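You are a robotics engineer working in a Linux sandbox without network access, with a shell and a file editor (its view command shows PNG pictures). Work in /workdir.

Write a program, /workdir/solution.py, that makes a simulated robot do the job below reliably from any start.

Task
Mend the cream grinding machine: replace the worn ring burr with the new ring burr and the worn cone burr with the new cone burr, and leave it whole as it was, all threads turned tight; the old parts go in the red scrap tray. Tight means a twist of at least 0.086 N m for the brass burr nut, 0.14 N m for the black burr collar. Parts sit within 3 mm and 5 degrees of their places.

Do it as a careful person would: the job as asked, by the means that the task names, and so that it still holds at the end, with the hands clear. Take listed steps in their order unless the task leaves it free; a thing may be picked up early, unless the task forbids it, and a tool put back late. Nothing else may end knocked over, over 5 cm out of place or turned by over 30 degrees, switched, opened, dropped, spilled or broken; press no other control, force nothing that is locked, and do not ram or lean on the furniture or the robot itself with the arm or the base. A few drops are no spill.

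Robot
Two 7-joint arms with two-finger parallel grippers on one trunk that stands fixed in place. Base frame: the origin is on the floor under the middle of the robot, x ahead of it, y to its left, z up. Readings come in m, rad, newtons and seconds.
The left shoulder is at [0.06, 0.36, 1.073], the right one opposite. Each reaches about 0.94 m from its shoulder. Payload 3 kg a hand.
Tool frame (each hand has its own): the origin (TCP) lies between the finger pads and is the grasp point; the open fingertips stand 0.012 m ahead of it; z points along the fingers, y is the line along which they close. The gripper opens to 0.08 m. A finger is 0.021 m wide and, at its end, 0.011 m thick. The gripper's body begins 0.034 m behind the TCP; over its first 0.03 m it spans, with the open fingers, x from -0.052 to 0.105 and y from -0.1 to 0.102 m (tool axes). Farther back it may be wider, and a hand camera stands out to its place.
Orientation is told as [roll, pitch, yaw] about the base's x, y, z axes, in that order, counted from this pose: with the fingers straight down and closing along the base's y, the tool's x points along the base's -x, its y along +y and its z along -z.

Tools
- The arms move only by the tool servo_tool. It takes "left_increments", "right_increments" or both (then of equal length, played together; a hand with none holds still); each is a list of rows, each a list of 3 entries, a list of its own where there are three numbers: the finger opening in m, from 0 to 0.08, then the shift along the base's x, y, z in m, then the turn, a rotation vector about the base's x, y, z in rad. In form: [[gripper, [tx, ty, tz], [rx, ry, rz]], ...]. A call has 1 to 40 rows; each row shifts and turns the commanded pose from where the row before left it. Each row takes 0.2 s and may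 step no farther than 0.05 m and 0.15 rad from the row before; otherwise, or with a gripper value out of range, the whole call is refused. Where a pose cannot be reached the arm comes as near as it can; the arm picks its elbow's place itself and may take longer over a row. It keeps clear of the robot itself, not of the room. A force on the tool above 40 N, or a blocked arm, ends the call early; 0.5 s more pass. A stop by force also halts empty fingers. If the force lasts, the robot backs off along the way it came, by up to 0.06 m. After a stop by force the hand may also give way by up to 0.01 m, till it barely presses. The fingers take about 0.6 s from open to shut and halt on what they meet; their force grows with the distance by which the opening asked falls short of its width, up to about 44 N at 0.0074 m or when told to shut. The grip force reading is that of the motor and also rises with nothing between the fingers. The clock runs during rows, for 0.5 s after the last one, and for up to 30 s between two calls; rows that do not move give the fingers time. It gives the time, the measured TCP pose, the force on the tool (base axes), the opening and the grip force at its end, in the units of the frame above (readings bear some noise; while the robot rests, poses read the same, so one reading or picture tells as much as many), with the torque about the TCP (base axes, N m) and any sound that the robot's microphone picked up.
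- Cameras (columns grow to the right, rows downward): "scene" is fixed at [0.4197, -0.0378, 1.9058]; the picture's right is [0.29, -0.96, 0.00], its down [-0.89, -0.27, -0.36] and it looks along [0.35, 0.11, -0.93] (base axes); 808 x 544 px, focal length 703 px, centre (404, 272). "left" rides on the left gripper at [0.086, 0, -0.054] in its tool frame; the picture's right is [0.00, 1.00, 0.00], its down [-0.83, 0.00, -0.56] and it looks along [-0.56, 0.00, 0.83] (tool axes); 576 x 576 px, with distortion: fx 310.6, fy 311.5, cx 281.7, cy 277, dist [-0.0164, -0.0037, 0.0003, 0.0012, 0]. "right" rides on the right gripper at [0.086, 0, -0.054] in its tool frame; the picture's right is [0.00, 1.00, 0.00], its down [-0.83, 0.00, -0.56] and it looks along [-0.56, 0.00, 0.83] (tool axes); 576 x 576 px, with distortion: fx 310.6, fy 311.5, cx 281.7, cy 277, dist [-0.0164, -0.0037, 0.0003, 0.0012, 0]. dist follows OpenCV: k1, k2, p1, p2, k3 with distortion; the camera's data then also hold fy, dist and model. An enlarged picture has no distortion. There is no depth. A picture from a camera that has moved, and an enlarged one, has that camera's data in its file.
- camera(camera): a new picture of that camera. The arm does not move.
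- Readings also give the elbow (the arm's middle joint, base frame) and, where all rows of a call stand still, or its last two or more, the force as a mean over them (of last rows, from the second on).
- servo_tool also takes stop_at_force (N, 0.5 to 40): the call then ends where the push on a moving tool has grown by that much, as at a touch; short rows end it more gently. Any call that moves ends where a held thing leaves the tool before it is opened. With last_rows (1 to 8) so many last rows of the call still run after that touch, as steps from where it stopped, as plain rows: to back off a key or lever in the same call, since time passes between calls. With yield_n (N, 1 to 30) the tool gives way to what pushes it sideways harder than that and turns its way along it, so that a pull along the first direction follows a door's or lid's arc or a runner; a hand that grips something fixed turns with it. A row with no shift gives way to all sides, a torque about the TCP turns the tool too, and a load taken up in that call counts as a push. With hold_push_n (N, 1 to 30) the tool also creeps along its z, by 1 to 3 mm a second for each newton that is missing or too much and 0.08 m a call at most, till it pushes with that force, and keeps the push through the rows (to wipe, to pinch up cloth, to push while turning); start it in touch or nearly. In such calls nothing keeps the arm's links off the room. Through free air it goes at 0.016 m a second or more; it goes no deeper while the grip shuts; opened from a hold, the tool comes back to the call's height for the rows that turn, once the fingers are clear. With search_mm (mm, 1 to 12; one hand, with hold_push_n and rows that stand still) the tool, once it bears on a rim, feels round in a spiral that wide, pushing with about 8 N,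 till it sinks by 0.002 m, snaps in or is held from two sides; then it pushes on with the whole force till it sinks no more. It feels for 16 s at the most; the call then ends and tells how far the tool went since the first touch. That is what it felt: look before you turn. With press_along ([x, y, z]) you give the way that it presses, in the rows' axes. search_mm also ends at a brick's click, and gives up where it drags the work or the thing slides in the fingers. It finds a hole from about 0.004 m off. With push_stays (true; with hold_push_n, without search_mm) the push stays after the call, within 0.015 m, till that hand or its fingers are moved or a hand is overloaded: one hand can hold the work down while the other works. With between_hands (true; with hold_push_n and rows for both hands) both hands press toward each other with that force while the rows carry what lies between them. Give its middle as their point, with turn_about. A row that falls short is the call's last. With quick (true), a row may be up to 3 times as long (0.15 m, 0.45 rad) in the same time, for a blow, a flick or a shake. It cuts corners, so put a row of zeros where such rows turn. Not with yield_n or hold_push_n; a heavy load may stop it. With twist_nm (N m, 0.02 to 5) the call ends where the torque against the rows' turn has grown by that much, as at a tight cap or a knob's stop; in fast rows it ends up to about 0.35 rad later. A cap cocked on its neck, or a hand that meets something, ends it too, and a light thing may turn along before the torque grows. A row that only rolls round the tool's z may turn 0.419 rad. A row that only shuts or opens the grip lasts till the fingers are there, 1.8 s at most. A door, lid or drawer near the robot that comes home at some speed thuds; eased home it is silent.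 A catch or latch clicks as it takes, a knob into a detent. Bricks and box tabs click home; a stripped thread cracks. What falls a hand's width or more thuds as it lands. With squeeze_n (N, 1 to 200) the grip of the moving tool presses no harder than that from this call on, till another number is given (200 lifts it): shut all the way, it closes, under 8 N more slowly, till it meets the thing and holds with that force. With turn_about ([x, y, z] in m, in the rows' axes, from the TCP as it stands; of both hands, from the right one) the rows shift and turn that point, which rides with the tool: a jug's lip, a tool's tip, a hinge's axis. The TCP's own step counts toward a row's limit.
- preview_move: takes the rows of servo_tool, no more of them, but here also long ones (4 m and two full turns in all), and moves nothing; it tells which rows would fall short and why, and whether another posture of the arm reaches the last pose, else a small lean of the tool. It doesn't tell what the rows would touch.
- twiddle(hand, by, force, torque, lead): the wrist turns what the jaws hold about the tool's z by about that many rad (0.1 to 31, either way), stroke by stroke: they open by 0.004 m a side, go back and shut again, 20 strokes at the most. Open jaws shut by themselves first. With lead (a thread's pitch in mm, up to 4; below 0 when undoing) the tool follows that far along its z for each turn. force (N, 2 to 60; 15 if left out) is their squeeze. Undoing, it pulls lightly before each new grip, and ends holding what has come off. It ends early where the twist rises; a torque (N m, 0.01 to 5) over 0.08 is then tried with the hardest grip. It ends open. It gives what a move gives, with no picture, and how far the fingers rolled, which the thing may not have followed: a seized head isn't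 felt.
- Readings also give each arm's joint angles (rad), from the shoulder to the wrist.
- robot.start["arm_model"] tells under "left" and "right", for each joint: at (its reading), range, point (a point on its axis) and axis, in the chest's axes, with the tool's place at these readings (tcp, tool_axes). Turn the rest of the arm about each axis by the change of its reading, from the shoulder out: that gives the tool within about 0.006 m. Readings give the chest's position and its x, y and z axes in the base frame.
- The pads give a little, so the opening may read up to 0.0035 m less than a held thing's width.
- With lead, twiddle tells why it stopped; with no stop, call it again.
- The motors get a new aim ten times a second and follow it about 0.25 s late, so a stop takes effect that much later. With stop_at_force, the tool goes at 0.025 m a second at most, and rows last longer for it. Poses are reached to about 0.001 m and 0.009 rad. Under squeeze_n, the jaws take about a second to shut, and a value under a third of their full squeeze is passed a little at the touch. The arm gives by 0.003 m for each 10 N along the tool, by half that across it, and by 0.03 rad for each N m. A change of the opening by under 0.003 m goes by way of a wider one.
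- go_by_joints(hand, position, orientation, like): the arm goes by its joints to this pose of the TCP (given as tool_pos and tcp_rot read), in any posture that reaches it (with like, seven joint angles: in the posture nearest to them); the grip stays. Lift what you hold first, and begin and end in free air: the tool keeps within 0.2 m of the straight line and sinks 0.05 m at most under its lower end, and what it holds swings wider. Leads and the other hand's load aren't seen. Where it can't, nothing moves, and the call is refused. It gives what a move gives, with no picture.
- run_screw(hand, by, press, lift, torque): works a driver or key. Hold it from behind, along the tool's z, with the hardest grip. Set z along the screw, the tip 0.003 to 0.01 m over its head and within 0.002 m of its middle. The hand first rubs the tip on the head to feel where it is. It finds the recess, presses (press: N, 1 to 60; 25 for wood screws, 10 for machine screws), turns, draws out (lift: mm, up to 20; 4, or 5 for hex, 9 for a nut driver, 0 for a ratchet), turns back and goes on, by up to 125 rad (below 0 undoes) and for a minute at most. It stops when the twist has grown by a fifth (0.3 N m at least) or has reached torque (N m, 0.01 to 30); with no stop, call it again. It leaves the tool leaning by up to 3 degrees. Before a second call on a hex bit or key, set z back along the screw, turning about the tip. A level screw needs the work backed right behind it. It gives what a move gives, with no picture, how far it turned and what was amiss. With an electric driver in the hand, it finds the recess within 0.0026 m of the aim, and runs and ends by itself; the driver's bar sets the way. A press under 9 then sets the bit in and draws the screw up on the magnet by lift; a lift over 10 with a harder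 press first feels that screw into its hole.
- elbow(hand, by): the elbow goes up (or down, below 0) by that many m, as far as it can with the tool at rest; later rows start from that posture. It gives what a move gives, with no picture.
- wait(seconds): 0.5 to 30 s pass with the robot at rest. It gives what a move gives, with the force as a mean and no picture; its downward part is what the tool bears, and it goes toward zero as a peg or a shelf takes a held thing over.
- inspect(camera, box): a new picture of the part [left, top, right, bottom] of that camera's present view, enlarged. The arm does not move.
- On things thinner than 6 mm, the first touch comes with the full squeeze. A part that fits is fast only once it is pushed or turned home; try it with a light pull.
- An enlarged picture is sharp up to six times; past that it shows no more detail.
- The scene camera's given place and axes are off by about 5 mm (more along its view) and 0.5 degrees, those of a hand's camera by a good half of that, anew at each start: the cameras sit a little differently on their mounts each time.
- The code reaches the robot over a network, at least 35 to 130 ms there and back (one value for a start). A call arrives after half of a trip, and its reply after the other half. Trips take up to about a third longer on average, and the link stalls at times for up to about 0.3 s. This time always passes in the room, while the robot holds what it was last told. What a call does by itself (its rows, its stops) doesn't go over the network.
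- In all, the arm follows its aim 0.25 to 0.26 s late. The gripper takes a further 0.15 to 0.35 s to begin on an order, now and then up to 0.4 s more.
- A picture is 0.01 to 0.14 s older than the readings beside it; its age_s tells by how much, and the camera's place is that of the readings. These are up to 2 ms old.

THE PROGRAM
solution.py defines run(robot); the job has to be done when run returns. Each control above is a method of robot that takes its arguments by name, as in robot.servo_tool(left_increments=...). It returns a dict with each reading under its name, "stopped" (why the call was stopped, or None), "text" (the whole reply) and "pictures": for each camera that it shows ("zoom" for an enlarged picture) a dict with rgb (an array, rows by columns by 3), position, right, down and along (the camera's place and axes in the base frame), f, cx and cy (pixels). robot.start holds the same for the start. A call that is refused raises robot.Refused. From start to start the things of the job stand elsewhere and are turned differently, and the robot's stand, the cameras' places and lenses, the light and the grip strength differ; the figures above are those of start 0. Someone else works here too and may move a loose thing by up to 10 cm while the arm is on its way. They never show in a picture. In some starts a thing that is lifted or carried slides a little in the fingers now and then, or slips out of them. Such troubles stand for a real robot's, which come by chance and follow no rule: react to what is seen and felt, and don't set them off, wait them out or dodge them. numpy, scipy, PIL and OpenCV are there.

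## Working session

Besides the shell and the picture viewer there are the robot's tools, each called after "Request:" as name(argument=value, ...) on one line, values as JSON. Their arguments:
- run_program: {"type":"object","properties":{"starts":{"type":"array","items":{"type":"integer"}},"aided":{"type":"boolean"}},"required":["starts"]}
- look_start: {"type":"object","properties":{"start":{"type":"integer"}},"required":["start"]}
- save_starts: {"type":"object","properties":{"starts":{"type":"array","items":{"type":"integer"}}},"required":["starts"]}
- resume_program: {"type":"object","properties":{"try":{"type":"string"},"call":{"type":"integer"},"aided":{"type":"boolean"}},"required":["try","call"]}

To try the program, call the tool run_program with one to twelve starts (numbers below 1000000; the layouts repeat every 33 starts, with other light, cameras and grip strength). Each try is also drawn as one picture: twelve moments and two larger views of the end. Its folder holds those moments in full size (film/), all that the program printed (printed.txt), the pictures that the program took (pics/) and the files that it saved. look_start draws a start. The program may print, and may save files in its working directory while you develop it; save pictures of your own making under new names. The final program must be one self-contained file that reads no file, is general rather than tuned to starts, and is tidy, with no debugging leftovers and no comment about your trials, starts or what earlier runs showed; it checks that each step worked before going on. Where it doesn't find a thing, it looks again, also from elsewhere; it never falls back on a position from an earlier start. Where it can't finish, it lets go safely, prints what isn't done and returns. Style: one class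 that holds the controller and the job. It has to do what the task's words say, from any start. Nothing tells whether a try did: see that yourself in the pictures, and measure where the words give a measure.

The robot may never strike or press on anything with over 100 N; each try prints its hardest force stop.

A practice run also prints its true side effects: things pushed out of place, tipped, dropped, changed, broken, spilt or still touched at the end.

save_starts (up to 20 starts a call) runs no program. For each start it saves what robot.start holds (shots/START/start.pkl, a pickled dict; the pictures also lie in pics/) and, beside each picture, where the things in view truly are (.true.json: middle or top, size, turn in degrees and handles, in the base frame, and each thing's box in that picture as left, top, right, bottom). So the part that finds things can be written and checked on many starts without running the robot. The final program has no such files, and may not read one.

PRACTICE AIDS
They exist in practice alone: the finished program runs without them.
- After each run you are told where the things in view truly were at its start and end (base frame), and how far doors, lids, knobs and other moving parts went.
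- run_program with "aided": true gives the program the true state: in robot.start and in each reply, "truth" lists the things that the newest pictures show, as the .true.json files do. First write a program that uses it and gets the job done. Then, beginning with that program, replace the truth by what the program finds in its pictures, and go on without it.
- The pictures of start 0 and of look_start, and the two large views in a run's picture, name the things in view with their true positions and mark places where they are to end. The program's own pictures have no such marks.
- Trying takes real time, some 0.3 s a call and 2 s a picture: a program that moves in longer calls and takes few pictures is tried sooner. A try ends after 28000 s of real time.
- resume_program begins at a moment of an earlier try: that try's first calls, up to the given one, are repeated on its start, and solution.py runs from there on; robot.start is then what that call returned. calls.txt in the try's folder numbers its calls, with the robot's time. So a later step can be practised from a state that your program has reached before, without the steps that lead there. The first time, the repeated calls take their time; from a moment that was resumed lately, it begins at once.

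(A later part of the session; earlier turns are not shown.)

View /workdir/v/scenes0.png

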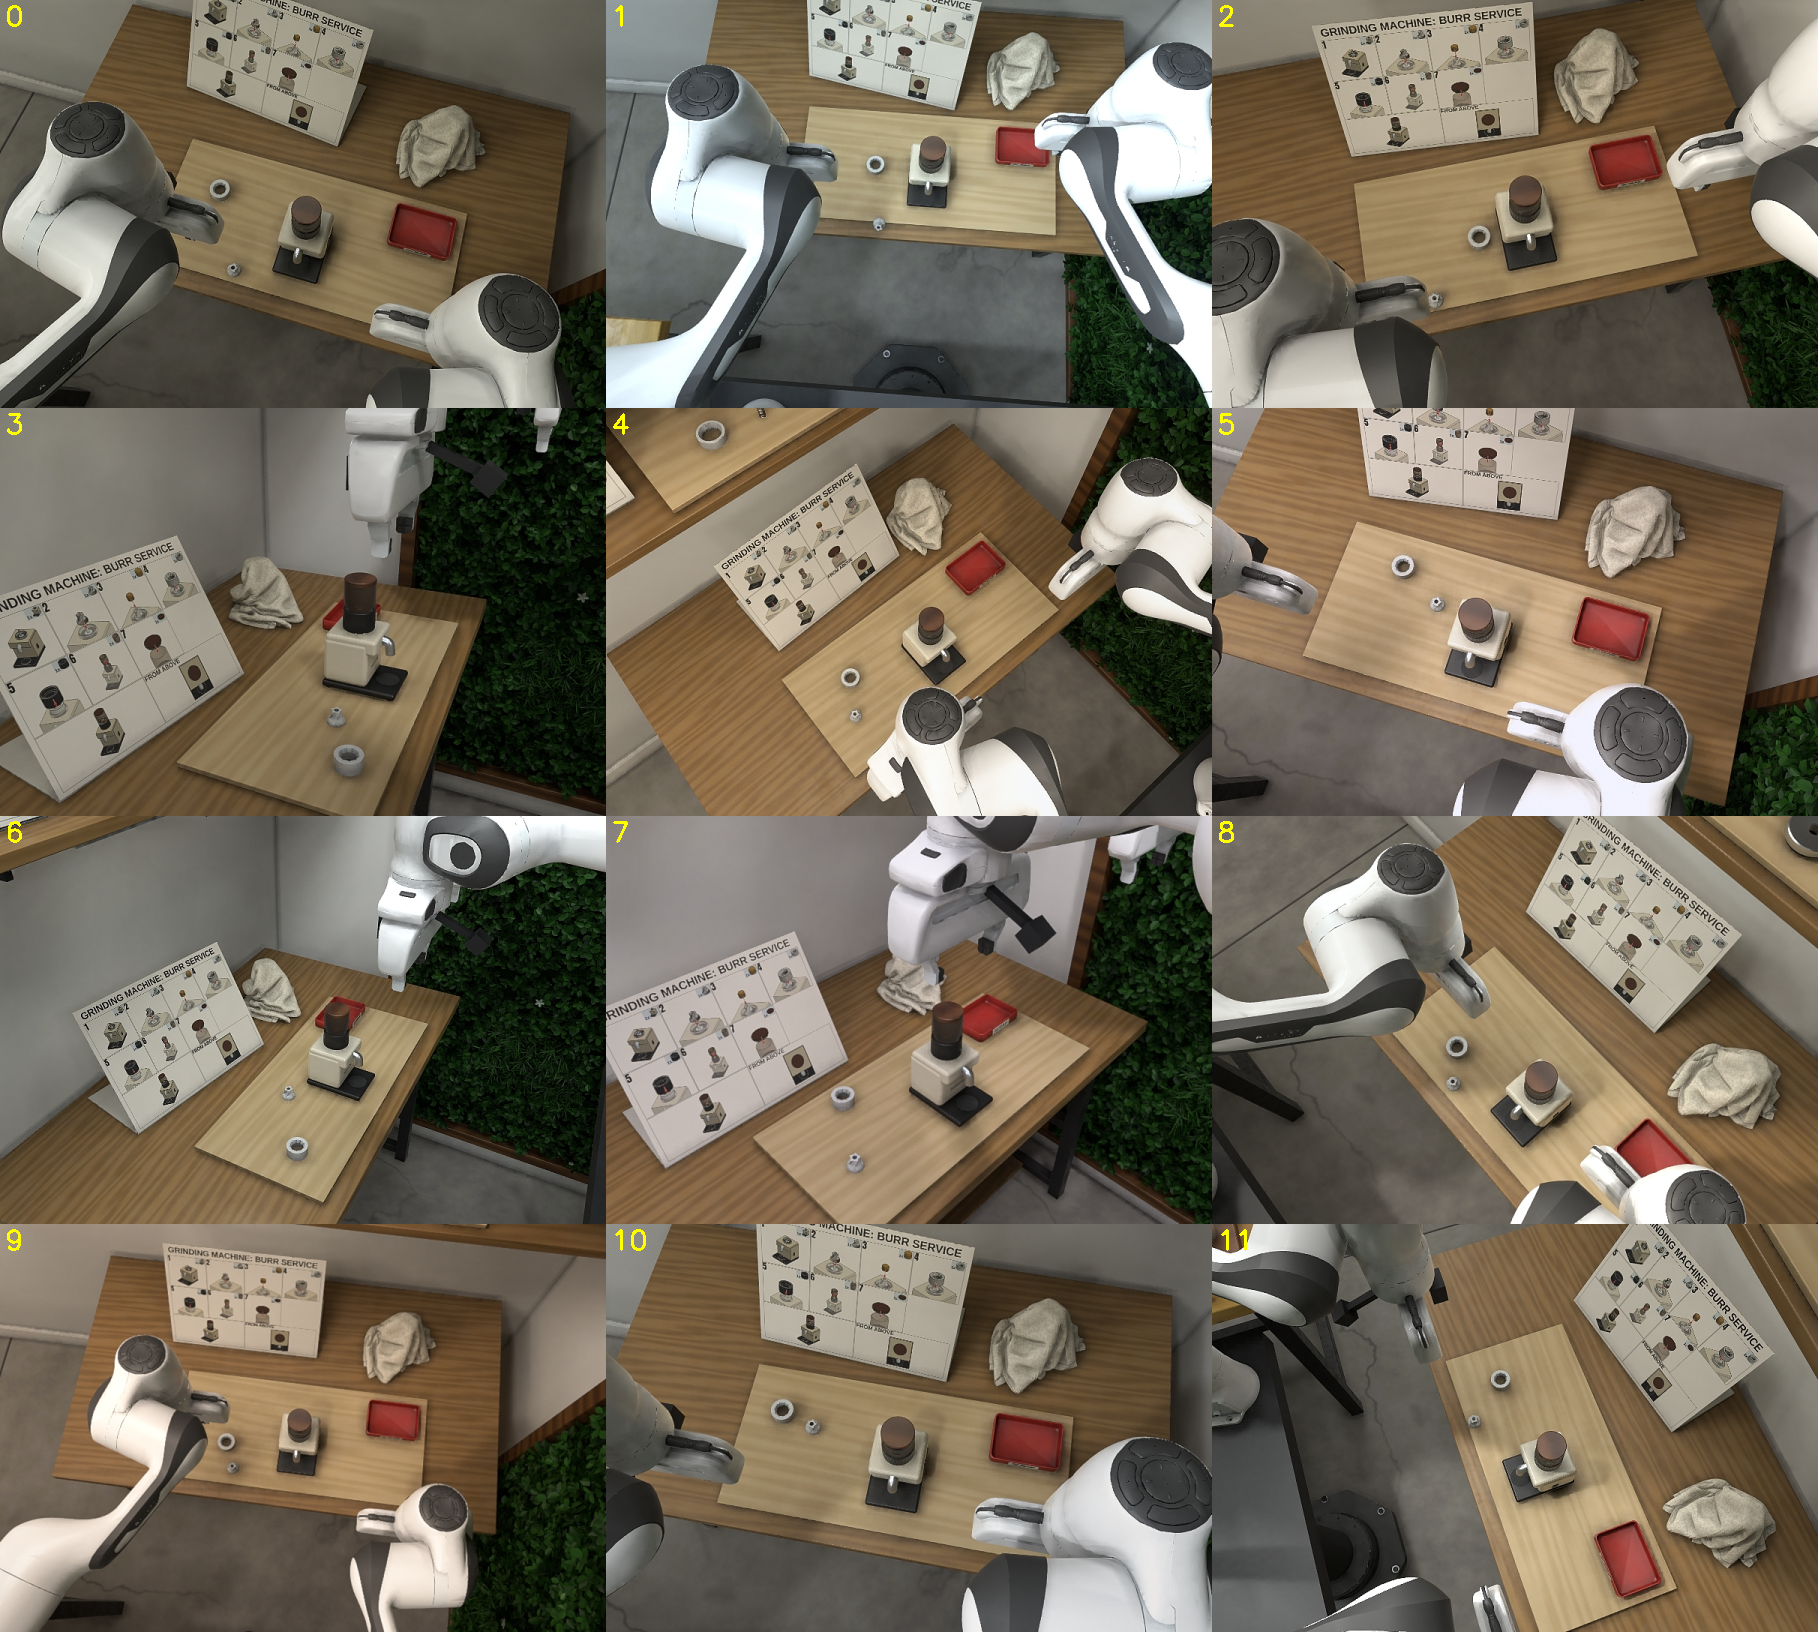

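View /workdir/v/scenes1.png

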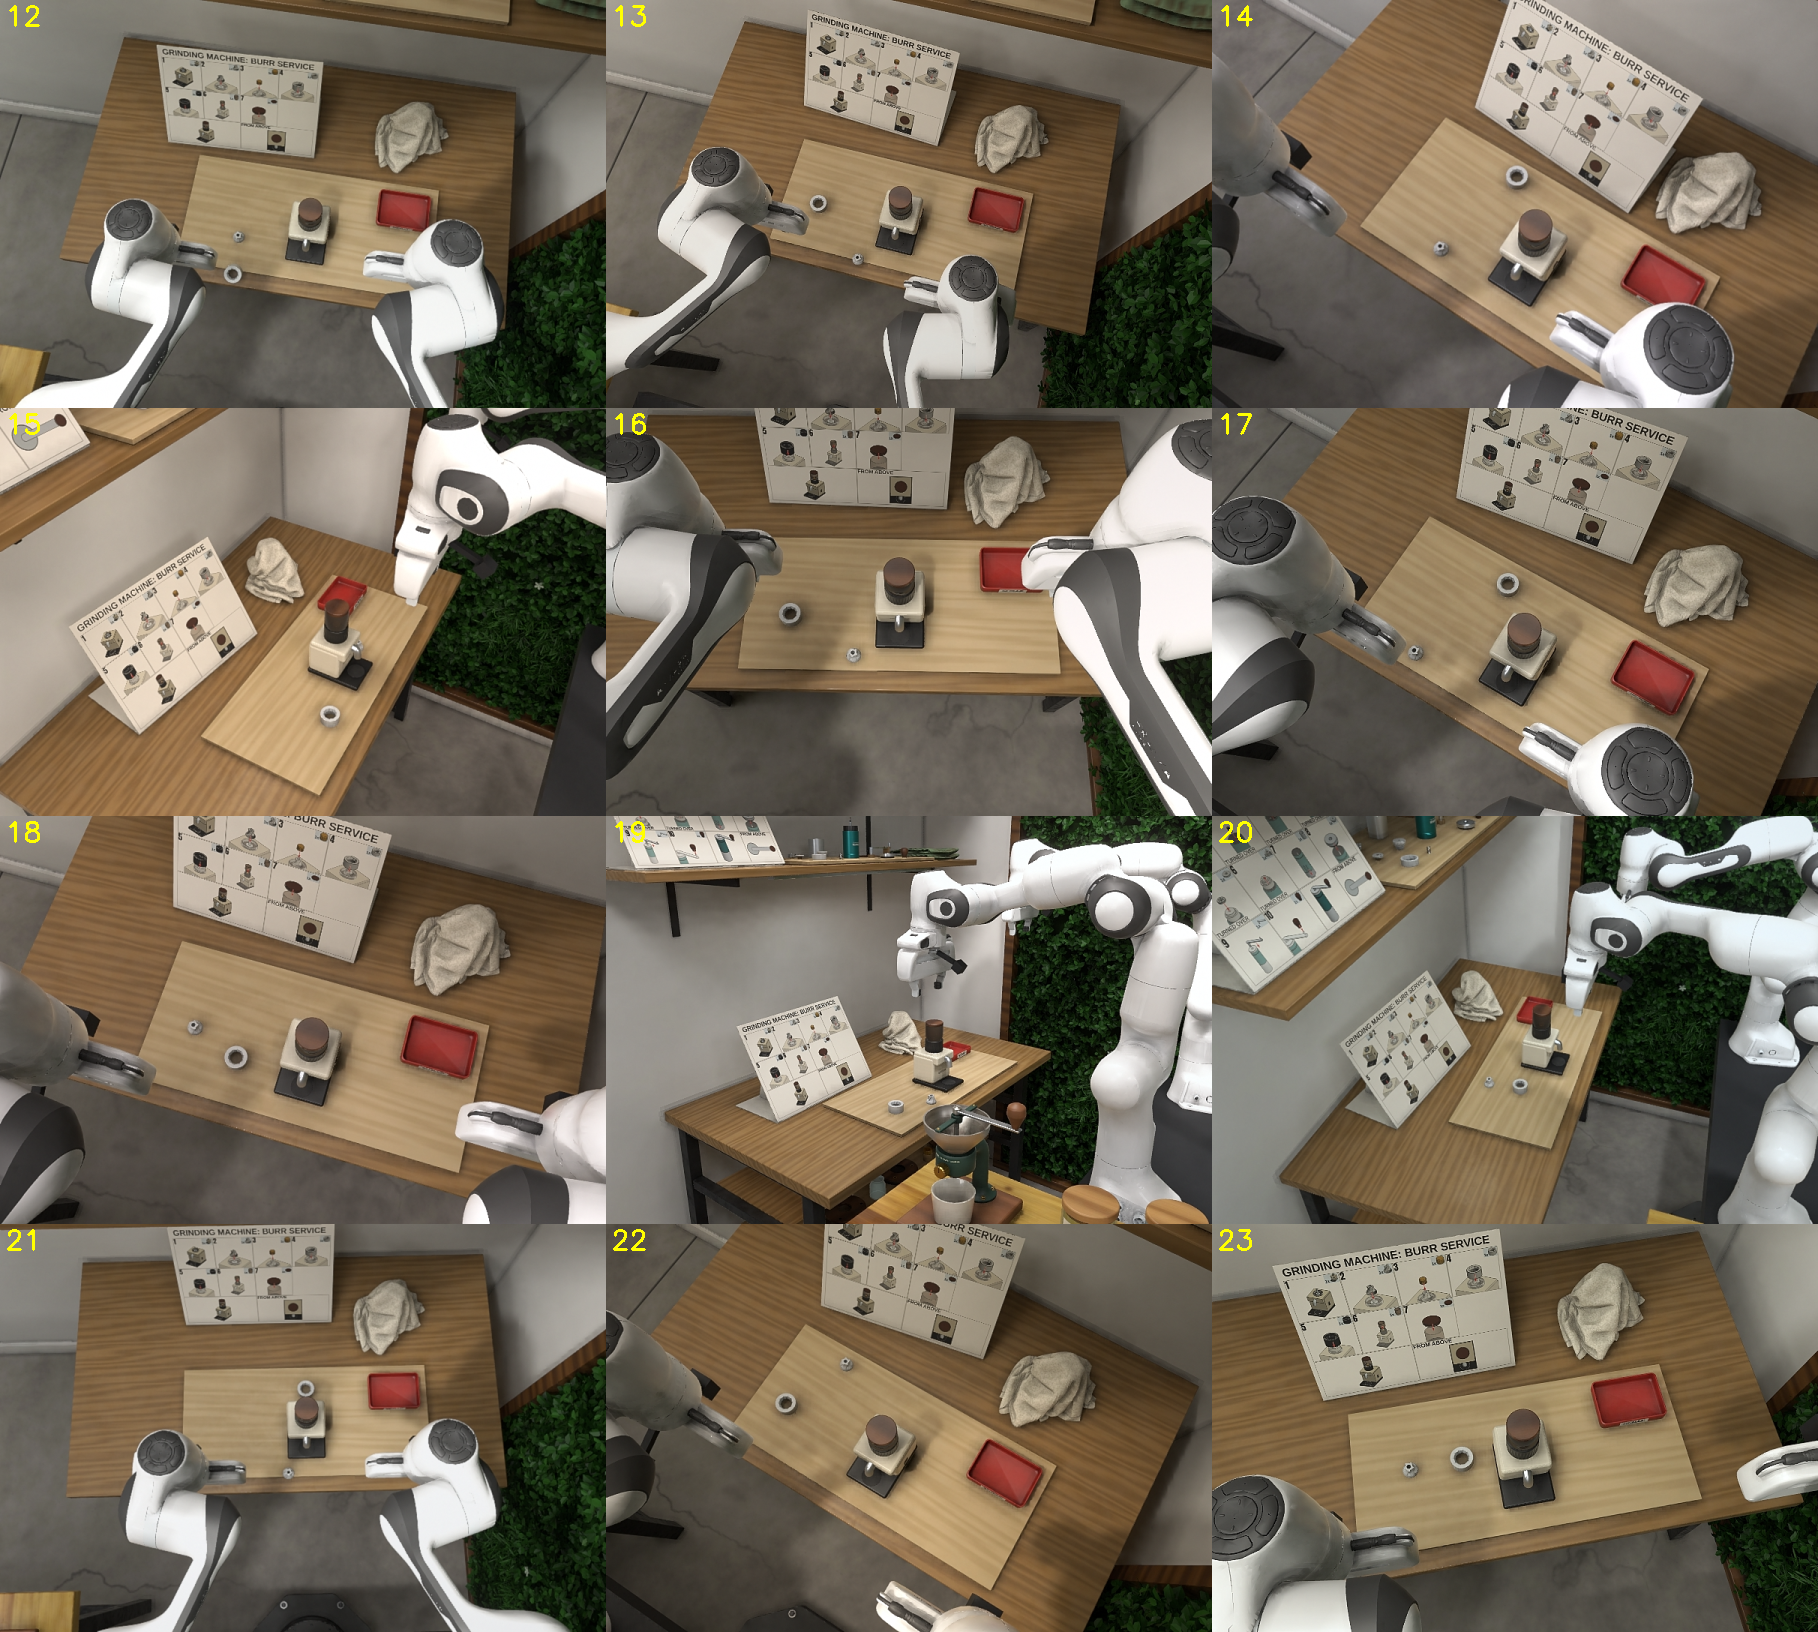

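```bash
cd /workdir; cat > solution.py <<'EOF'
import numpy as np
from scipy.spatial.transform import Rotation as Rot

def run(robot):
    st = dict(robot.start)
    def move(hand, pos, rpy, g=0.08):
        nonlocal st
        p0=np.array(st[hand+'_tool_pos']); R0=Rot.from_euler('xyz',st[hand+'_tcp_rot'])
        d=np.array(pos)-p0; rv=(Rot.from_euler('xyz',rpy)*R0.inv()).as_rotvec()
        n=int(max(1,np.ceil(np.linalg.norm(d)/0.04),np.ceil(np.linalg.norm(rv)/0.14)))
        rows=[[g,list(d/n),list(rv/n)]]*n
        st=robot.servo_tool(**{hand+'_increments':rows})
        print(st['text']); print(list(st.keys()), list(st.get('pictures',{}).keys()))
    print(robot.start.get('truth'))
    move('left',[0.80,0.25,1.05],[0,-0.35,0])
    r=robot.camera(camera='left')
    print(r['text'], list(r.keys()))
    for box in ([100,200,330,430],[250,200,480,430],[100,80,330,310],[250,80,480,310]):
        r=robot.inspect(camera='left',box=box)
    print(r['text'], {k:v for k,v in r['pictures']['zoom'].items() if k!='rgb'}, r['pictures']['zoom']['rgb'].shape)
    r=robot.inspect(camera='scene',box=[245,0,375,110])
    r=robot.inspect(camera='scene',box=[360,10,500,120])
    r=robot.inspect(camera='scene',box=[245,40,375,150])
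EOF
```

```text
(no output)
```

Request:
run_program(starts=[0], aided=true)

```text
start 0: the program ran to its end; ended at 2 s after 9 calls; force stops 0; side effects: none; picture: runs/003_start0/film.png
truly, at the start (base frame, m): new cone burr middle [0.655, 0.193, 0.764], turned -126.0 degrees; new ring burr middle [0.823, 0.285, 0.764], turned -32.0 degrees; bean hopper middle [0.763, 0.06, 0.923], turned -90.0 degrees; black burr collar middle [0.763, 0.06, 0.885], turned -90.0 degrees; walnut hopper lid middle [0.763, 0.06, 0.955], turned -90.0 degrees; scrap top [0.858, -0.185, 0.756], turned -90.0 degrees; cream grinding machine middle [0.745, 0.06, 0.826], turned -90.0 degrees
truly, at the end (base frame, m): new cone burr middle [0.655, 0.193, 0.764], turned -126.0 degrees; new ring burr middle [0.823, 0.285, 0.764], turned -32.0 degrees; bean hopper middle [0.763, 0.06, 0.923], turned -90.0 degrees; black burr collar middle [0.763, 0.06, 0.885], turned -90.0 degrees; walnut hopper lid middle [0.763, 0.06, 0.955], turned -90.0 degrees; scrap top [0.858, -0.185, 0.756], turned -90.0 degrees; cream grinding machine middle [0.745, 0.06, 0.826], turned -90.0 degrees; burr service board middle [0.783, 0.06, 0.746], turned -90.0 degrees; burr service leaflet middle [1.145, 0.251, 0.873], turned -98.0 degrees
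': 'new cone burr', 'centre': [0.655, 0.193, 0.764], 'size': [0.032, 0.032, 0.024], 'yaw': -126.0, 'tilt': 0, 'foot_top_z': [0.752, 0.776]}, {'name': 'new ring burr', 'centre': [0.823, 0.285, 0.764], 'size': [0.046, 0.046, 0.024], 'yaw': -32.0, 'tilt': 0, 'foot_top_z': [0.752, 0.776]}, {'name': 'bean hopper', 'centre': [0.763, 0.06, 0.923], 'size': [0.058, 0.058, 0.062], 'yaw': -90.0, 'tilt': 0, 'foot_top_z': [0.892, 0.954]}, {'name': 'black burr collar', 'centre': [0.763, 0.06, 0.885], 'size': [0.06, 0.06, 0.038], 'yaw': -90.0, 'tilt': 0, 'foot_top_z': [0.866, 0.904]}, {'name': 'walnut hopper lid', 'centre': [0.763, 0.06, 0.955], 'size': [0.058, 0.058, 0.014], 'yaw': -90.0, 'tilt': 0, 'foot_top_z': [0.948, 0.962]}, {'name': 'scrap', 'top': [0.858, -0.185, 0.756], 'size': [0.134, 0.094], 'yaw': -90.0}, {'name': 'cream grinding machine', 'centre': [0.745, 0.06, 0.826], 'size': [0.105, 0.14, 0.148], 'yaw': -90.0, 'tilt': 0, 'foot_top_z': [0.752, 0.9]}]
time: 1.8
left_tool_pos: [0.8, 0.251, 1.0497]
left_tcp_rot: [-0.001, -0.347, 0.002]
left_ft_force: [-0.6, 0.2, 0.9]
left_torque: [0.03, 0.0, 0.0]
left_width: 0.08
left_grasp_force: 0.1
left_joint angles: [0.091, 0.471, 0.073, 1.576, -0.122, 0.756, 0.229]
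left_elbow: [0.274, 0.3356, 1.319]
right_tool_pos: [0.5516, -0.19, 1.1597]
right_tcp_rot: [0.0, -0.002, 0.0]
right_ft_force: [0.0, -0.2, 0.5]
right_torque: [0.0, -0.01, 0.02]
right_width: 0.0799
right_grasp_force: 0.0
right_joint angles: [0.227, -0.131, 0.101, 1.99, 0.014, 1.281, 0.323]
right_elbow: [0.0965, -0.3451, 1.3957]
left joints allow a turn about the tool's z of: [4.189, -2.269]
chest position: [-0.0001, -0.0001, 1.0729]
chest axes: [[1.0, 0.0, 0.0002], [0.0, 1.0, 0.0001], [-0.0002, -0.0001, 1.0]]
['stopped', 'text', 'time', 'left_tool_pos', 'left_tcp_rot', 'left_ft_force', 'left_torque', 'left_width', 'left_grasp_force', 'left_joint angles', 'left_elbow', 'right_tool_pos', 'right_tcp_rot', 'right_ft_force', 'right_torque', 'right_width', 'right_grasp_force', 'right_joint angles', 'right_elbow', "left joints allow a turn about the tool's z of", 'chest position', 'chest axes', 'truth', 'pictures'] []
taken ['stopped', 'text', 'taken', 'truth', 'pictures']
2.47 times; it has an f, cx and cy of its own {'position': array([0.7007, 0.2519, 1.0694]), 'right': array([ 5.0e-04,  1.0e+00, -1.3e-03]), 'down': array([5.855e-01, 8.000e-04, 8.107e-01]), 'along': array([ 0.8107, -0.0011, -0.5855]), 'f': 767.4, 'cx': 79.3, 'cy': 493.5, 'age_s': 0.099} (576, 576, 3)
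```

```bash
cd /workdir; ls -R runs/003_start0; cat runs/003_start0/calls.txt
```

```text
runs/003_start0:
calls.txt
film
film.png
pics
printed.txt
solution.py

runs/003_start0/film:
00_0s.png
01_0s.png
02_0s.png
03_0s.png
04_0s.png
05_0s.png
06_2s.png
07_2s.png
08_2s.png
09_2s.png
10_2s.png
11_2s.png

runs/003_start0/pics:
000_left.json
000_left.png
000_right.json
000_right.png
000_scene.json
000_scene.png
002_left.json
002_left.png
003_zoom.json
003_zoom.png
004_zoom.json
004_zoom.png
005_zoom.json
005_zoom.png
006_zoom.json
006_zoom.png
007_zoom.json
007_zoom.png
008_zoom.json
008_zoom.png
009_zoom.json
009_zoom.png
1 1.8 s servo_tool
2 1.8 s camera
3 1.9 s inspect
4 1.9 s inspect
5 2.0 s inspect
6 2.0 s inspect
7 2.1 s inspect
8 2.2 s inspect
9 2.2 s inspect
```

View /workdir/runs/003_start0/pics/002_left.png

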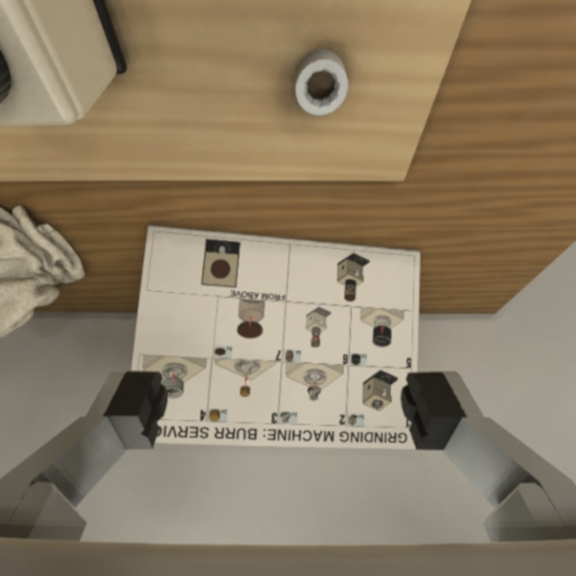

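```bash
cd /workdir; cat > mont.py <<'EOF'
import sys, cv2, numpy as np
def mont(files, out, cols=3, size=576, rot=False, label=True):
    ims=[]
    for f in files:
        im=cv2.imread(f)
        if rot: im=im[::-1,::-1].copy()
        s=size/max(im.shape[:2]); im=cv2.resize(im,None,fx=s,fy=s,interpolation=cv2.INTER_AREA if s<1 else cv2.INTER_CUBIC)
        c=np.zeros((size,size,3),np.uint8); c[:im.shape[0],:im.shape[1]]=im[:size,:size]
        if label: cv2.putText(c,'/'.join(f.split('/')[-3::2])[:-4],(4,16),0,0.5,(0,255,255),1)
        ims.append(c)
    while len(ims)%cols: ims.append(np.zeros_like(ims[0]))
    cv2.imwrite(out,np.vstack([np.hstack(ims[i:i+cols]) for i in range(0,len(ims),cols)]))
if __name__=='__main__':
    out,cols,size,rot=sys.argv[1],int(sys.argv[2]),int(sys.argv[3]),int(sys.argv[4])
    mont(sys.argv[5:],out,cols,size,rot)
EOF
python3 mont.py v/a.png 2 700 1 runs/003_start0/pics/00[4365]_zoom.png
```

```text
(no output)
```

View /workdir/v/a.png

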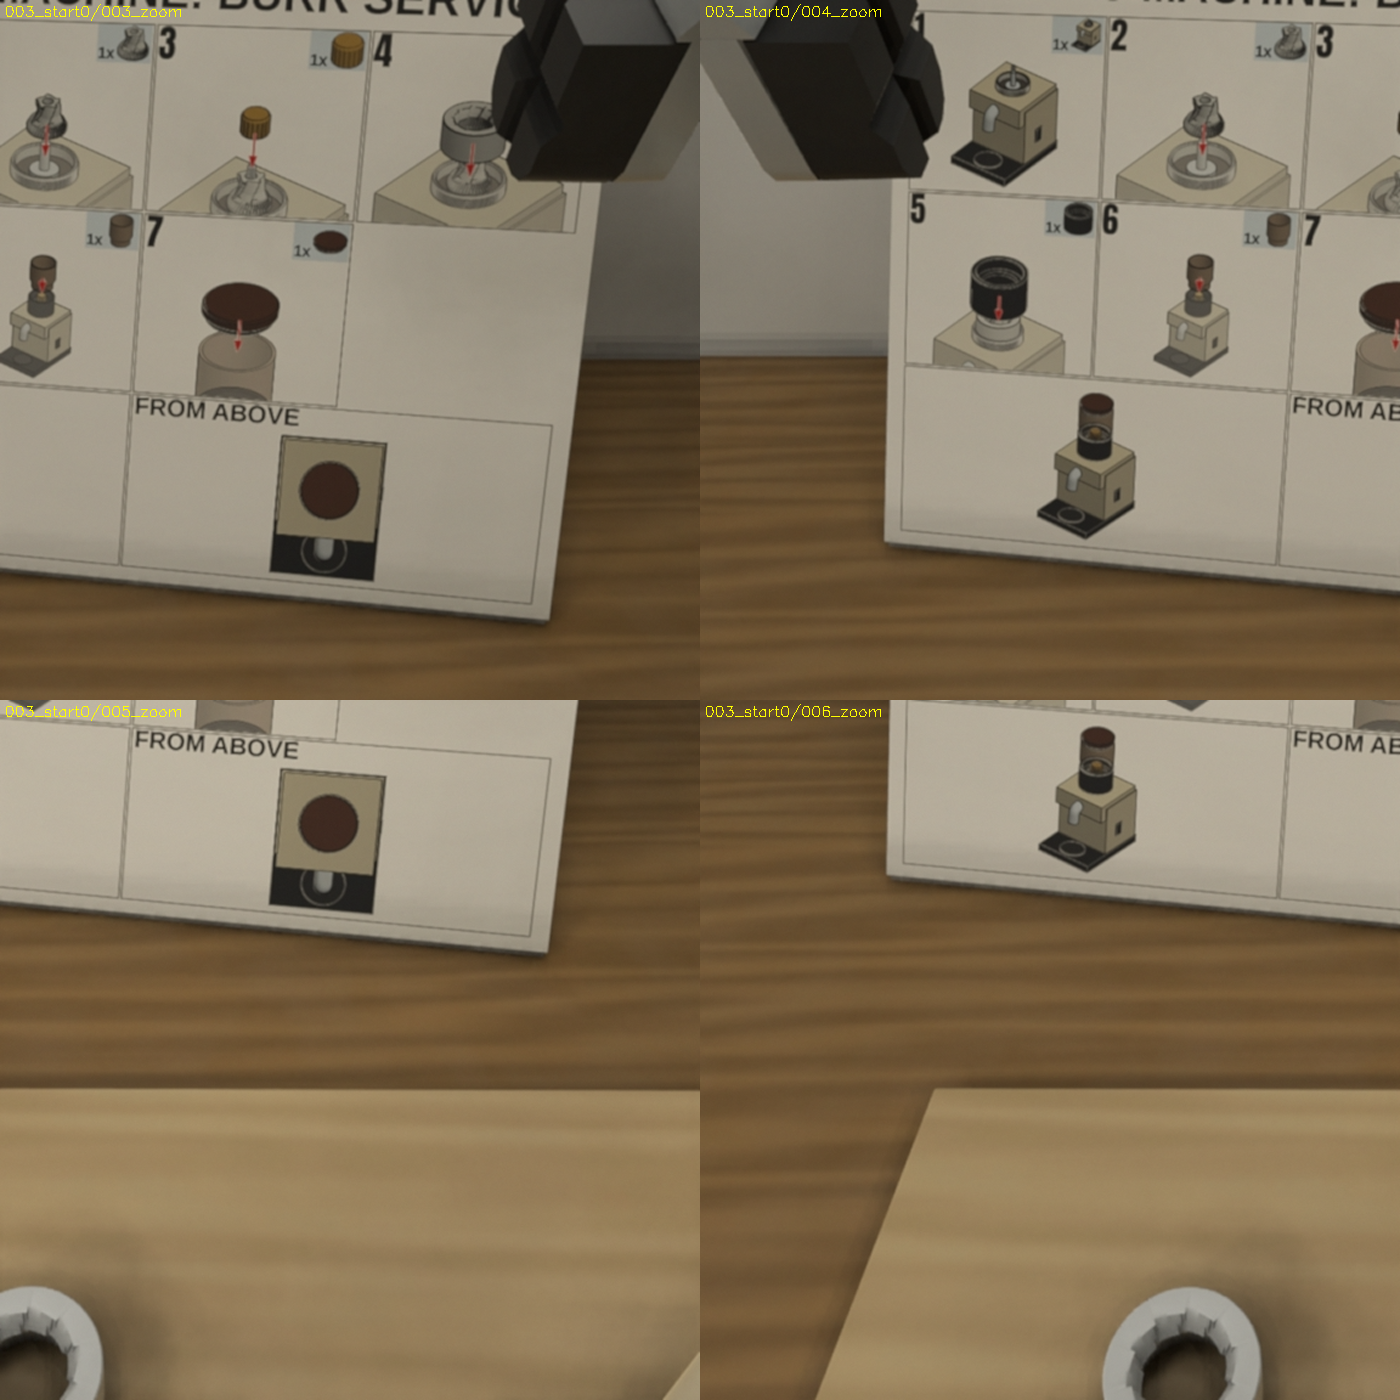

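```bash
cd /workdir; cat > xlib.py <<'EOF'
import numpy as np, cv2
from scipy.spatial.transform import Rotation as Rot
np.set_printoptions(precision=4, suppress=True, linewidth=200)
R0 = np.diag([-1.,1.,-1.])
class X:
    def __init__(s, robot):
        s.r=robot; s.st=dict(robot.start); s.g={h:0.08 for h in('left','right')}
        s.truth={}
        s.upd(robot.start)
    def upd(s,r):
        for k,v in r.items():
            if k not in('pictures',): s.st[k]=v
        for t in r.get('truth') or []: s.truth[t['name']]=t
        return r
    def pos(s,h): return np.array(s.st[h+'_tool_pos'])
    def rot(s,h): return Rot.from_euler('xyz',s.st[h+'_tcp_rot'])
    def show(s,h,tag=''):
        t=s.st
        print(f"{tag:14s} t={t['time']} {h[0]} p={t[h+'_tool_pos']} r={t[h+'_tcp_rot']} F={t[h+'_ft_force']} T={t[h+'_torque']} w={t[h+'_width']} gf={t[h+'_grasp_force']} stop={t['stopped']}")
        std=('time','left_','right_','chest','left joints','right joints')
        ex=[l for l in t['text'].split('\n') if not l.startswith(std)]
        if ex: print('      ',ex)
    def rows(s,h,rows,tag='',**k):
        r=s.upd(s.r.servo_tool(**{h+'_increments':[[float(g),[float(x) for x in a],[float(x) for x in b]] for g,a,b in rows]},**k)); s.show(h,tag); return r
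    def move(s,h,pos=None,rpy=None,g=None,step=0.04,tag='move',extra=0,**k):
        if g is not None: s.g[h]=g
        d=np.zeros(3) if pos is None else np.array(pos)-s.pos(h)
        rv=np.zeros(3) if rpy is None else (Rot.from_euler('xyz',rpy)*s.rot(h).inv()).as_rotvec()
        n=int(max(1,np.ceil(np.linalg.norm(d)/step),np.ceil(np.linalg.norm(rv)/0.14)))
        return s.rows(h,[[s.g[h],d/n,rv/n]]*n+[[s.g[h],[0,0,0],[0,0,0]]]*extra,tag,**k)
    def by(s,h,d,rv=(0,0,0),step=0.04,tag='by',extra=0,rstep=0.14,**k):
        d=np.array(d,float); rv=np.array(rv,float)
        n=int(max(1,np.ceil(np.linalg.norm(d)/step),np.ceil(np.linalg.norm(rv)/rstep)))
        return s.rows(h,[[s.g[h],d/n,rv/n]]*n+[[s.g[h],[0,0,0],[0,0,0]]]*extra,tag,**k)
    def grip(s,h,g,n=3,**k):
        s.g[h]=g
        return s.rows(h,[[g,[0,0,0],[0,0,0]]]*n,'grip',**k)
    def cam(s,c):
        r=s.r.camera(camera=c)
        for t in r.get('truth') or []: s.truth[t['name']]=t
        return r['pictures'][c]
    def camera_pose(s,h):
        R=s.rot(h).as_matrix()@R0
        return s.pos(h)+R@[0.086,0,-0.054], R@[0,1,0], R@[-0.828,0,-0.561], R@[-0.561,0,0.828]
    def zoom_at(s,c,P,rad):
        if c=='scene':
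            p=s.scene; o,a,b,d=p['position'],p['right'],p['down'],p['along']; f,cx,cy=p['f'],p['cx'],p['cy']; W,H=808,544
        else:
            o,a,b,d=s.camera_pose(c); f,cx,cy=310.6,281.7,277; W=H=576
        v=np.array(P)-o; z=v@d; u,w=cx+f*(v@a)/z,cy+f*(v@b)/z; k=max(f*rad/z,20)
        box=[int(max(0,u-k)),int(max(0,w-k)),int(min(W,u+k)),int(min(H,w+k))]
        r=s.r.inspect(camera=c,box=box)
        for t in r.get('truth') or []: s.truth[t['name']]=t
        return r['pictures']['zoom']
    def pt(s,*names):
        for n,t in s.truth.items():
            if not names or any(x in n for x in names): print('   T',{k:v for k,v in t.items() if k!='box'})
EOF
cat > e1.py <<'EOF'
def run(robot):
    x=X(robot); x.scene=robot.start['pictures']['scene']; h='left'
    x.move(h,[0.93,0.27,0.98],[0,-0.7,0])
    x.cam(h)
    for y in (0.37,0.29,0.21,0.13):
        x.zoom_at(h,[1.13,y,0.945],0.05)
    x.zoom_at(h,[1.11,0.37,0.88],0.05)
    x.move(h,[0.655,0.193,0.95],[0,0,0])
    x.move(h,[0.70,0.193,0.83],[0,0,0])
    x.cam(h)
    x.zoom_at(h,[0.655,0.193,0.764],0.025)
    x.move(h,[0.655,0.193,0.82],[0,0,0])
    x.zoom_at(h,[0.655,0.193,0.764],0.025)
    x.move(h,[0.63,0.193,0.80],[0,0,0])
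    x.zoom_at(h,[0.655,0.193,0.764],0.025)
    x.move(h,[0.70,0.285,0.84],[0,0,0])
    x.move(h,[0.79,0.285,0.81],[0,0,0])
    x.zoom_at(h,[0.823,0.285,0.764],0.035)
    x.move(h,[0.83,0.285,0.84],[0,0,0])
    x.zoom_at(h,[0.823,0.285,0.764],0.035)
    x.move(h,[0.68,0.2,1.02],[0,0,0])
    x.move(h,[0.68,0.06,1.02],[0,0,0])
    x.cam(h)
    x.zoom_at(h,[0.763,0.06,0.91],0.06)
    x.move(h,[0.65,0.06,0.95],[0,0,0])
    x.cam(h)
    x.zoom_at(h,[0.763,0.06,0.91],0.06)
    x.pt()
EOF
cat xlib.py e1.py > solution.py
```

```text
(no output)
```

Request:
run_program(starts=[0], aided=true)

```text
start 0: the program ran to its end; ended at 17 s after 27 calls; force stops 0; side effects: none; picture: runs/004_start0/film.png
truly, at the start (base frame, m): new cone burr middle [0.655, 0.193, 0.764], turned -126.0 degrees; new ring burr middle [0.823, 0.285, 0.764], turned -32.0 degrees; bean hopper middle [0.763, 0.06, 0.923], turned -90.0 degrees; black burr collar middle [0.763, 0.06, 0.885], turned -90.0 degrees; walnut hopper lid middle [0.763, 0.06, 0.955], turned -90.0 degrees; scrap top [0.858, -0.185, 0.756], turned -90.0 degrees; cream grinding machine middle [0.745, 0.06, 0.826], turned -90.0 degrees
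truly, at the end (base frame, m): new cone burr middle [0.655, 0.193, 0.764], turned -126.0 degrees; new ring burr middle [0.823, 0.285, 0.764], turned -31.0 degrees; bean hopper middle [0.763, 0.06, 0.923], turned -90.0 degrees; black burr collar middle [0.763, 0.06, 0.885], turned -90.0 degrees; walnut hopper lid middle [0.763, 0.06, 0.955], turned -90.0 degrees; scrap top [0.858, -0.185, 0.756], turned -90.0 degrees; cream grinding machine middle [0.745, 0.06, 0.826], turned -90.0 degrees; burr service board middle [0.783, 0.06, 0.746], turned -90.0 degrees; red scrap tray middle [0.858, -0.185, 0.765], turned -90.0 degrees
[0.6, 0.6, 0.6] T=[-0.02, 0.06, -0.03] w=0.08 gf=0.1 stop=None
move           t=8.4 l p=[0.6294, 0.193, 0.8009] r=[0.0, 0.002, -0.002] F=[-0.9, -0.7, -0.2] T=[0.03, -0.01, 0.0] w=0.08 gf=0.1 stop=None
move           t=9.9 l p=[0.6997, 0.2848, 0.8391] r=[-0.002, 0.005, -0.005] F=[-0.2, -1.0, 1.3] T=[0.03, 0.04, 0.0] w=0.08 gf=0.2 stop=None
move           t=11.0 l p=[0.7885, 0.2845, 0.8103] r=[0.004, 0.002, 0.005] F=[0.3, 0.0, 0.6] T=[0.01, -0.03, 0.02] w=0.08 gf=0.0 stop=None
move           t=12.0 l p=[0.8309, 0.2859, 0.8402] r=[-0.005, -0.003, -0.003] F=[0.3, 0.2, 0.1] T=[-0.04, 0.02, -0.01] w=0.08 gf=0.0 stop=None
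move           t=14.2 l p=[0.6798, 0.201, 1.0186] r=[0.002, -0.009, -0.002] F=[-0.2, -0.7, 0.3] T=[-0.01, 0.0, -0.01] w=0.08 gf=0.1 stop=None
move           t=15.5 l p=[0.6795, 0.0602, 1.0222] r=[0.009, 0.003, 0.009] F=[-0.6, 0.3, -0.2] T=[-0.01, -0.02, 0.01] w=0.08 gf=0.0 stop=None
move           t=16.6 l p=[0.6508, 0.0572, 0.9497] r=[-0.007, 0.0, -0.002] F=[0.2, -0.7, 0.2] T=[0.05, -0.02, 0.0] w=0.08 gf=0.2 stop=None
   T {'name': 'new cone burr', 'centre': [0.655, 0.193, 0.764], 'size': [0.032, 0.032, 0.024], 'yaw': -126.0, 'tilt': 0, 'foot_top_z': [0.752, 0.776]}
   T {'name': 'new ring burr', 'centre': [0.823, 0.285, 0.764], 'size': [0.046, 0.046, 0.024], 'yaw': -31.0, 'tilt': 0, 'foot_top_z': [0.752, 0.776]}
   T {'name': 'bean hopper', 'centre': [0.763, 0.06, 0.923], 'size': [0.058, 0.058, 0.062], 'yaw': -90.0, 'tilt': 0, 'foot_top_z': [0.892, 0.954]}
   T {'name': 'black burr collar', 'centre': [0.763, 0.06, 0.885], 'size': [0.06, 0.06, 0.038], 'yaw': -90.0, 'tilt': 0, 'foot_top_z': [0.866, 0.904]}
   T {'name': 'walnut hopper lid', 'centre': [0.763, 0.06, 0.955], 'size': [0.058, 0.058, 0.014], 'yaw': -90.0, 'tilt': 0, 'foot_top_z': [0.948, 0.962]}
   T {'name': 'scrap', 'top': [0.858, -0.185, 0.756], 'size': [0.134, 0.094], 'yaw': -90.0}
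   T {'name': 'cream grinding machine', 'centre': [0.745, 0.06, 0.826], 'size': [0.105, 0.14, 0.148], 'yaw': -90.0, 'tilt': 0, 'foot_top_z': [0.752, 0.9]}
   T {'name': 'burr service leaflet', 'centre': [1.145, 0.251, 0.873], 'size': [0.42, 0.193, 0.265], 'yaw': -98.0, 'tilt': 0, 'foot_top_z': [0.74, 1.005]}
   T {'name': 'burr service board', 'centre': [0.783, 0.06, 0.746], 'size': [0.68, 0.31, 0.012], 'yaw': -90.0, 'tilt': 0, 'foot_top_z': [0.74, 0.752]}
   T {'name': 'red scrap tray', 'centre': [0.858, -0.185, 0.765], 'size': [0.14, 0.1, 0.026], 'yaw': -90.0, 'tilt': 0, 'foot_top_z': [0.752, 0.778]}
```

```bash
cd /workdir; ls runs/004_start0/pics/*.png; cut -c1-220 runs/004_start0/printed.txt | head -8; python3 mont.py v/a.png 3 576 1 $(ls runs/004_start0/pics/*zoom.png | head -5); python3 mont.py v/b.png 3 576 1 $(ls runs/004_start0/pics/*zoom.png | tail -7) $(ls runs/004_start0/pics/*left.png | tail -2)
```

```text
runs/004_start0/pics/000_left.png
runs/004_start0/pics/000_right.png
runs/004_start0/pics/000_scene.png
runs/004_start0/pics/002_left.png
runs/004_start0/pics/003_zoom.png
runs/004_start0/pics/004_zoom.png
runs/004_start0/pics/005_zoom.png
runs/004_start0/pics/006_zoom.png
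runs/004_start0/pics/007_zoom.png
runs/004_start0/pics/011_left.png
runs/004_start0/pics/012_zoom.png
runs/004_start0/pics/014_zoom.png
runs/004_start0/pics/016_zoom.png
runs/004_start0/pics/020_zoom.png
runs/004_start0/pics/022_zoom.png
runs/004_start0/pics/025_left.png
runs/004_start0/pics/026_zoom.png
runs/004_start0/pics/029_left.png
runs/004_start0/pics/030_zoom.png
move           t=2.6 l p=[0.9292, 0.271, 0.9815] r=[-0.001, -0.696, -0.002] F=[-0.6, 0.5, 1.4] T=[0.02, 0.03, 0.0] w=0.08 gf=0.1 stop=None
move           t=5.1 l p=[0.6563, 0.192, 0.9483] r=[0.003, -0.007, -0.002] F=[-0.2, 0.1, 0.6] T=[-0.02, 0.03, 0.02] w=0.08 gf=0.1 stop=None
move           t=6.4 l p=[0.7005, 0.192, 0.8313] r=[-0.002, 0.007, 0.002] F=[-0.2, 0.0, 0.6] T=[0.01, -0.02, -0.03] w=0.08 gf=0.1 stop=None
move           t=7.7 l p=[0.6552, 0.1924, 0.8181] r=[0.001, -0.007, 0.004] F=[0.6, 0.6, 0.6] T=[-0.02, 0.06, -0.03] w=0.08 gf=0.1 stop=None
move           t=8.4 l p=[0.6294, 0.193, 0.8009] r=[0.0, 0.002, -0.002] F=[-0.9, -0.7, -0.2] T=[0.03, -0.01, 0.0] w=0.08 gf=0.1 stop=None
move           t=9.9 l p=[0.6997, 0.2848, 0.8391] r=[-0.002, 0.005, -0.005] F=[-0.2, -1.0, 1.3] T=[0.03, 0.04, 0.0] w=0.08 gf=0.2 stop=None
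move           t=11.0 l p=[0.7885, 0.2845, 0.8103] r=[0.004, 0.002, 0.005] F=[0.3, 0.0, 0.6] T=[0.01, -0.03, 0.02] w=0.08 gf=0.0 stop=None
move           t=12.0 l p=[0.8309, 0.2859, 0.8402] r=[-0.005, -0.003, -0.003] F=[0.3, 0.2, 0.1] T=[-0.04, 0.02, -0.01] w=0.08 gf=0.0 stop=None
```

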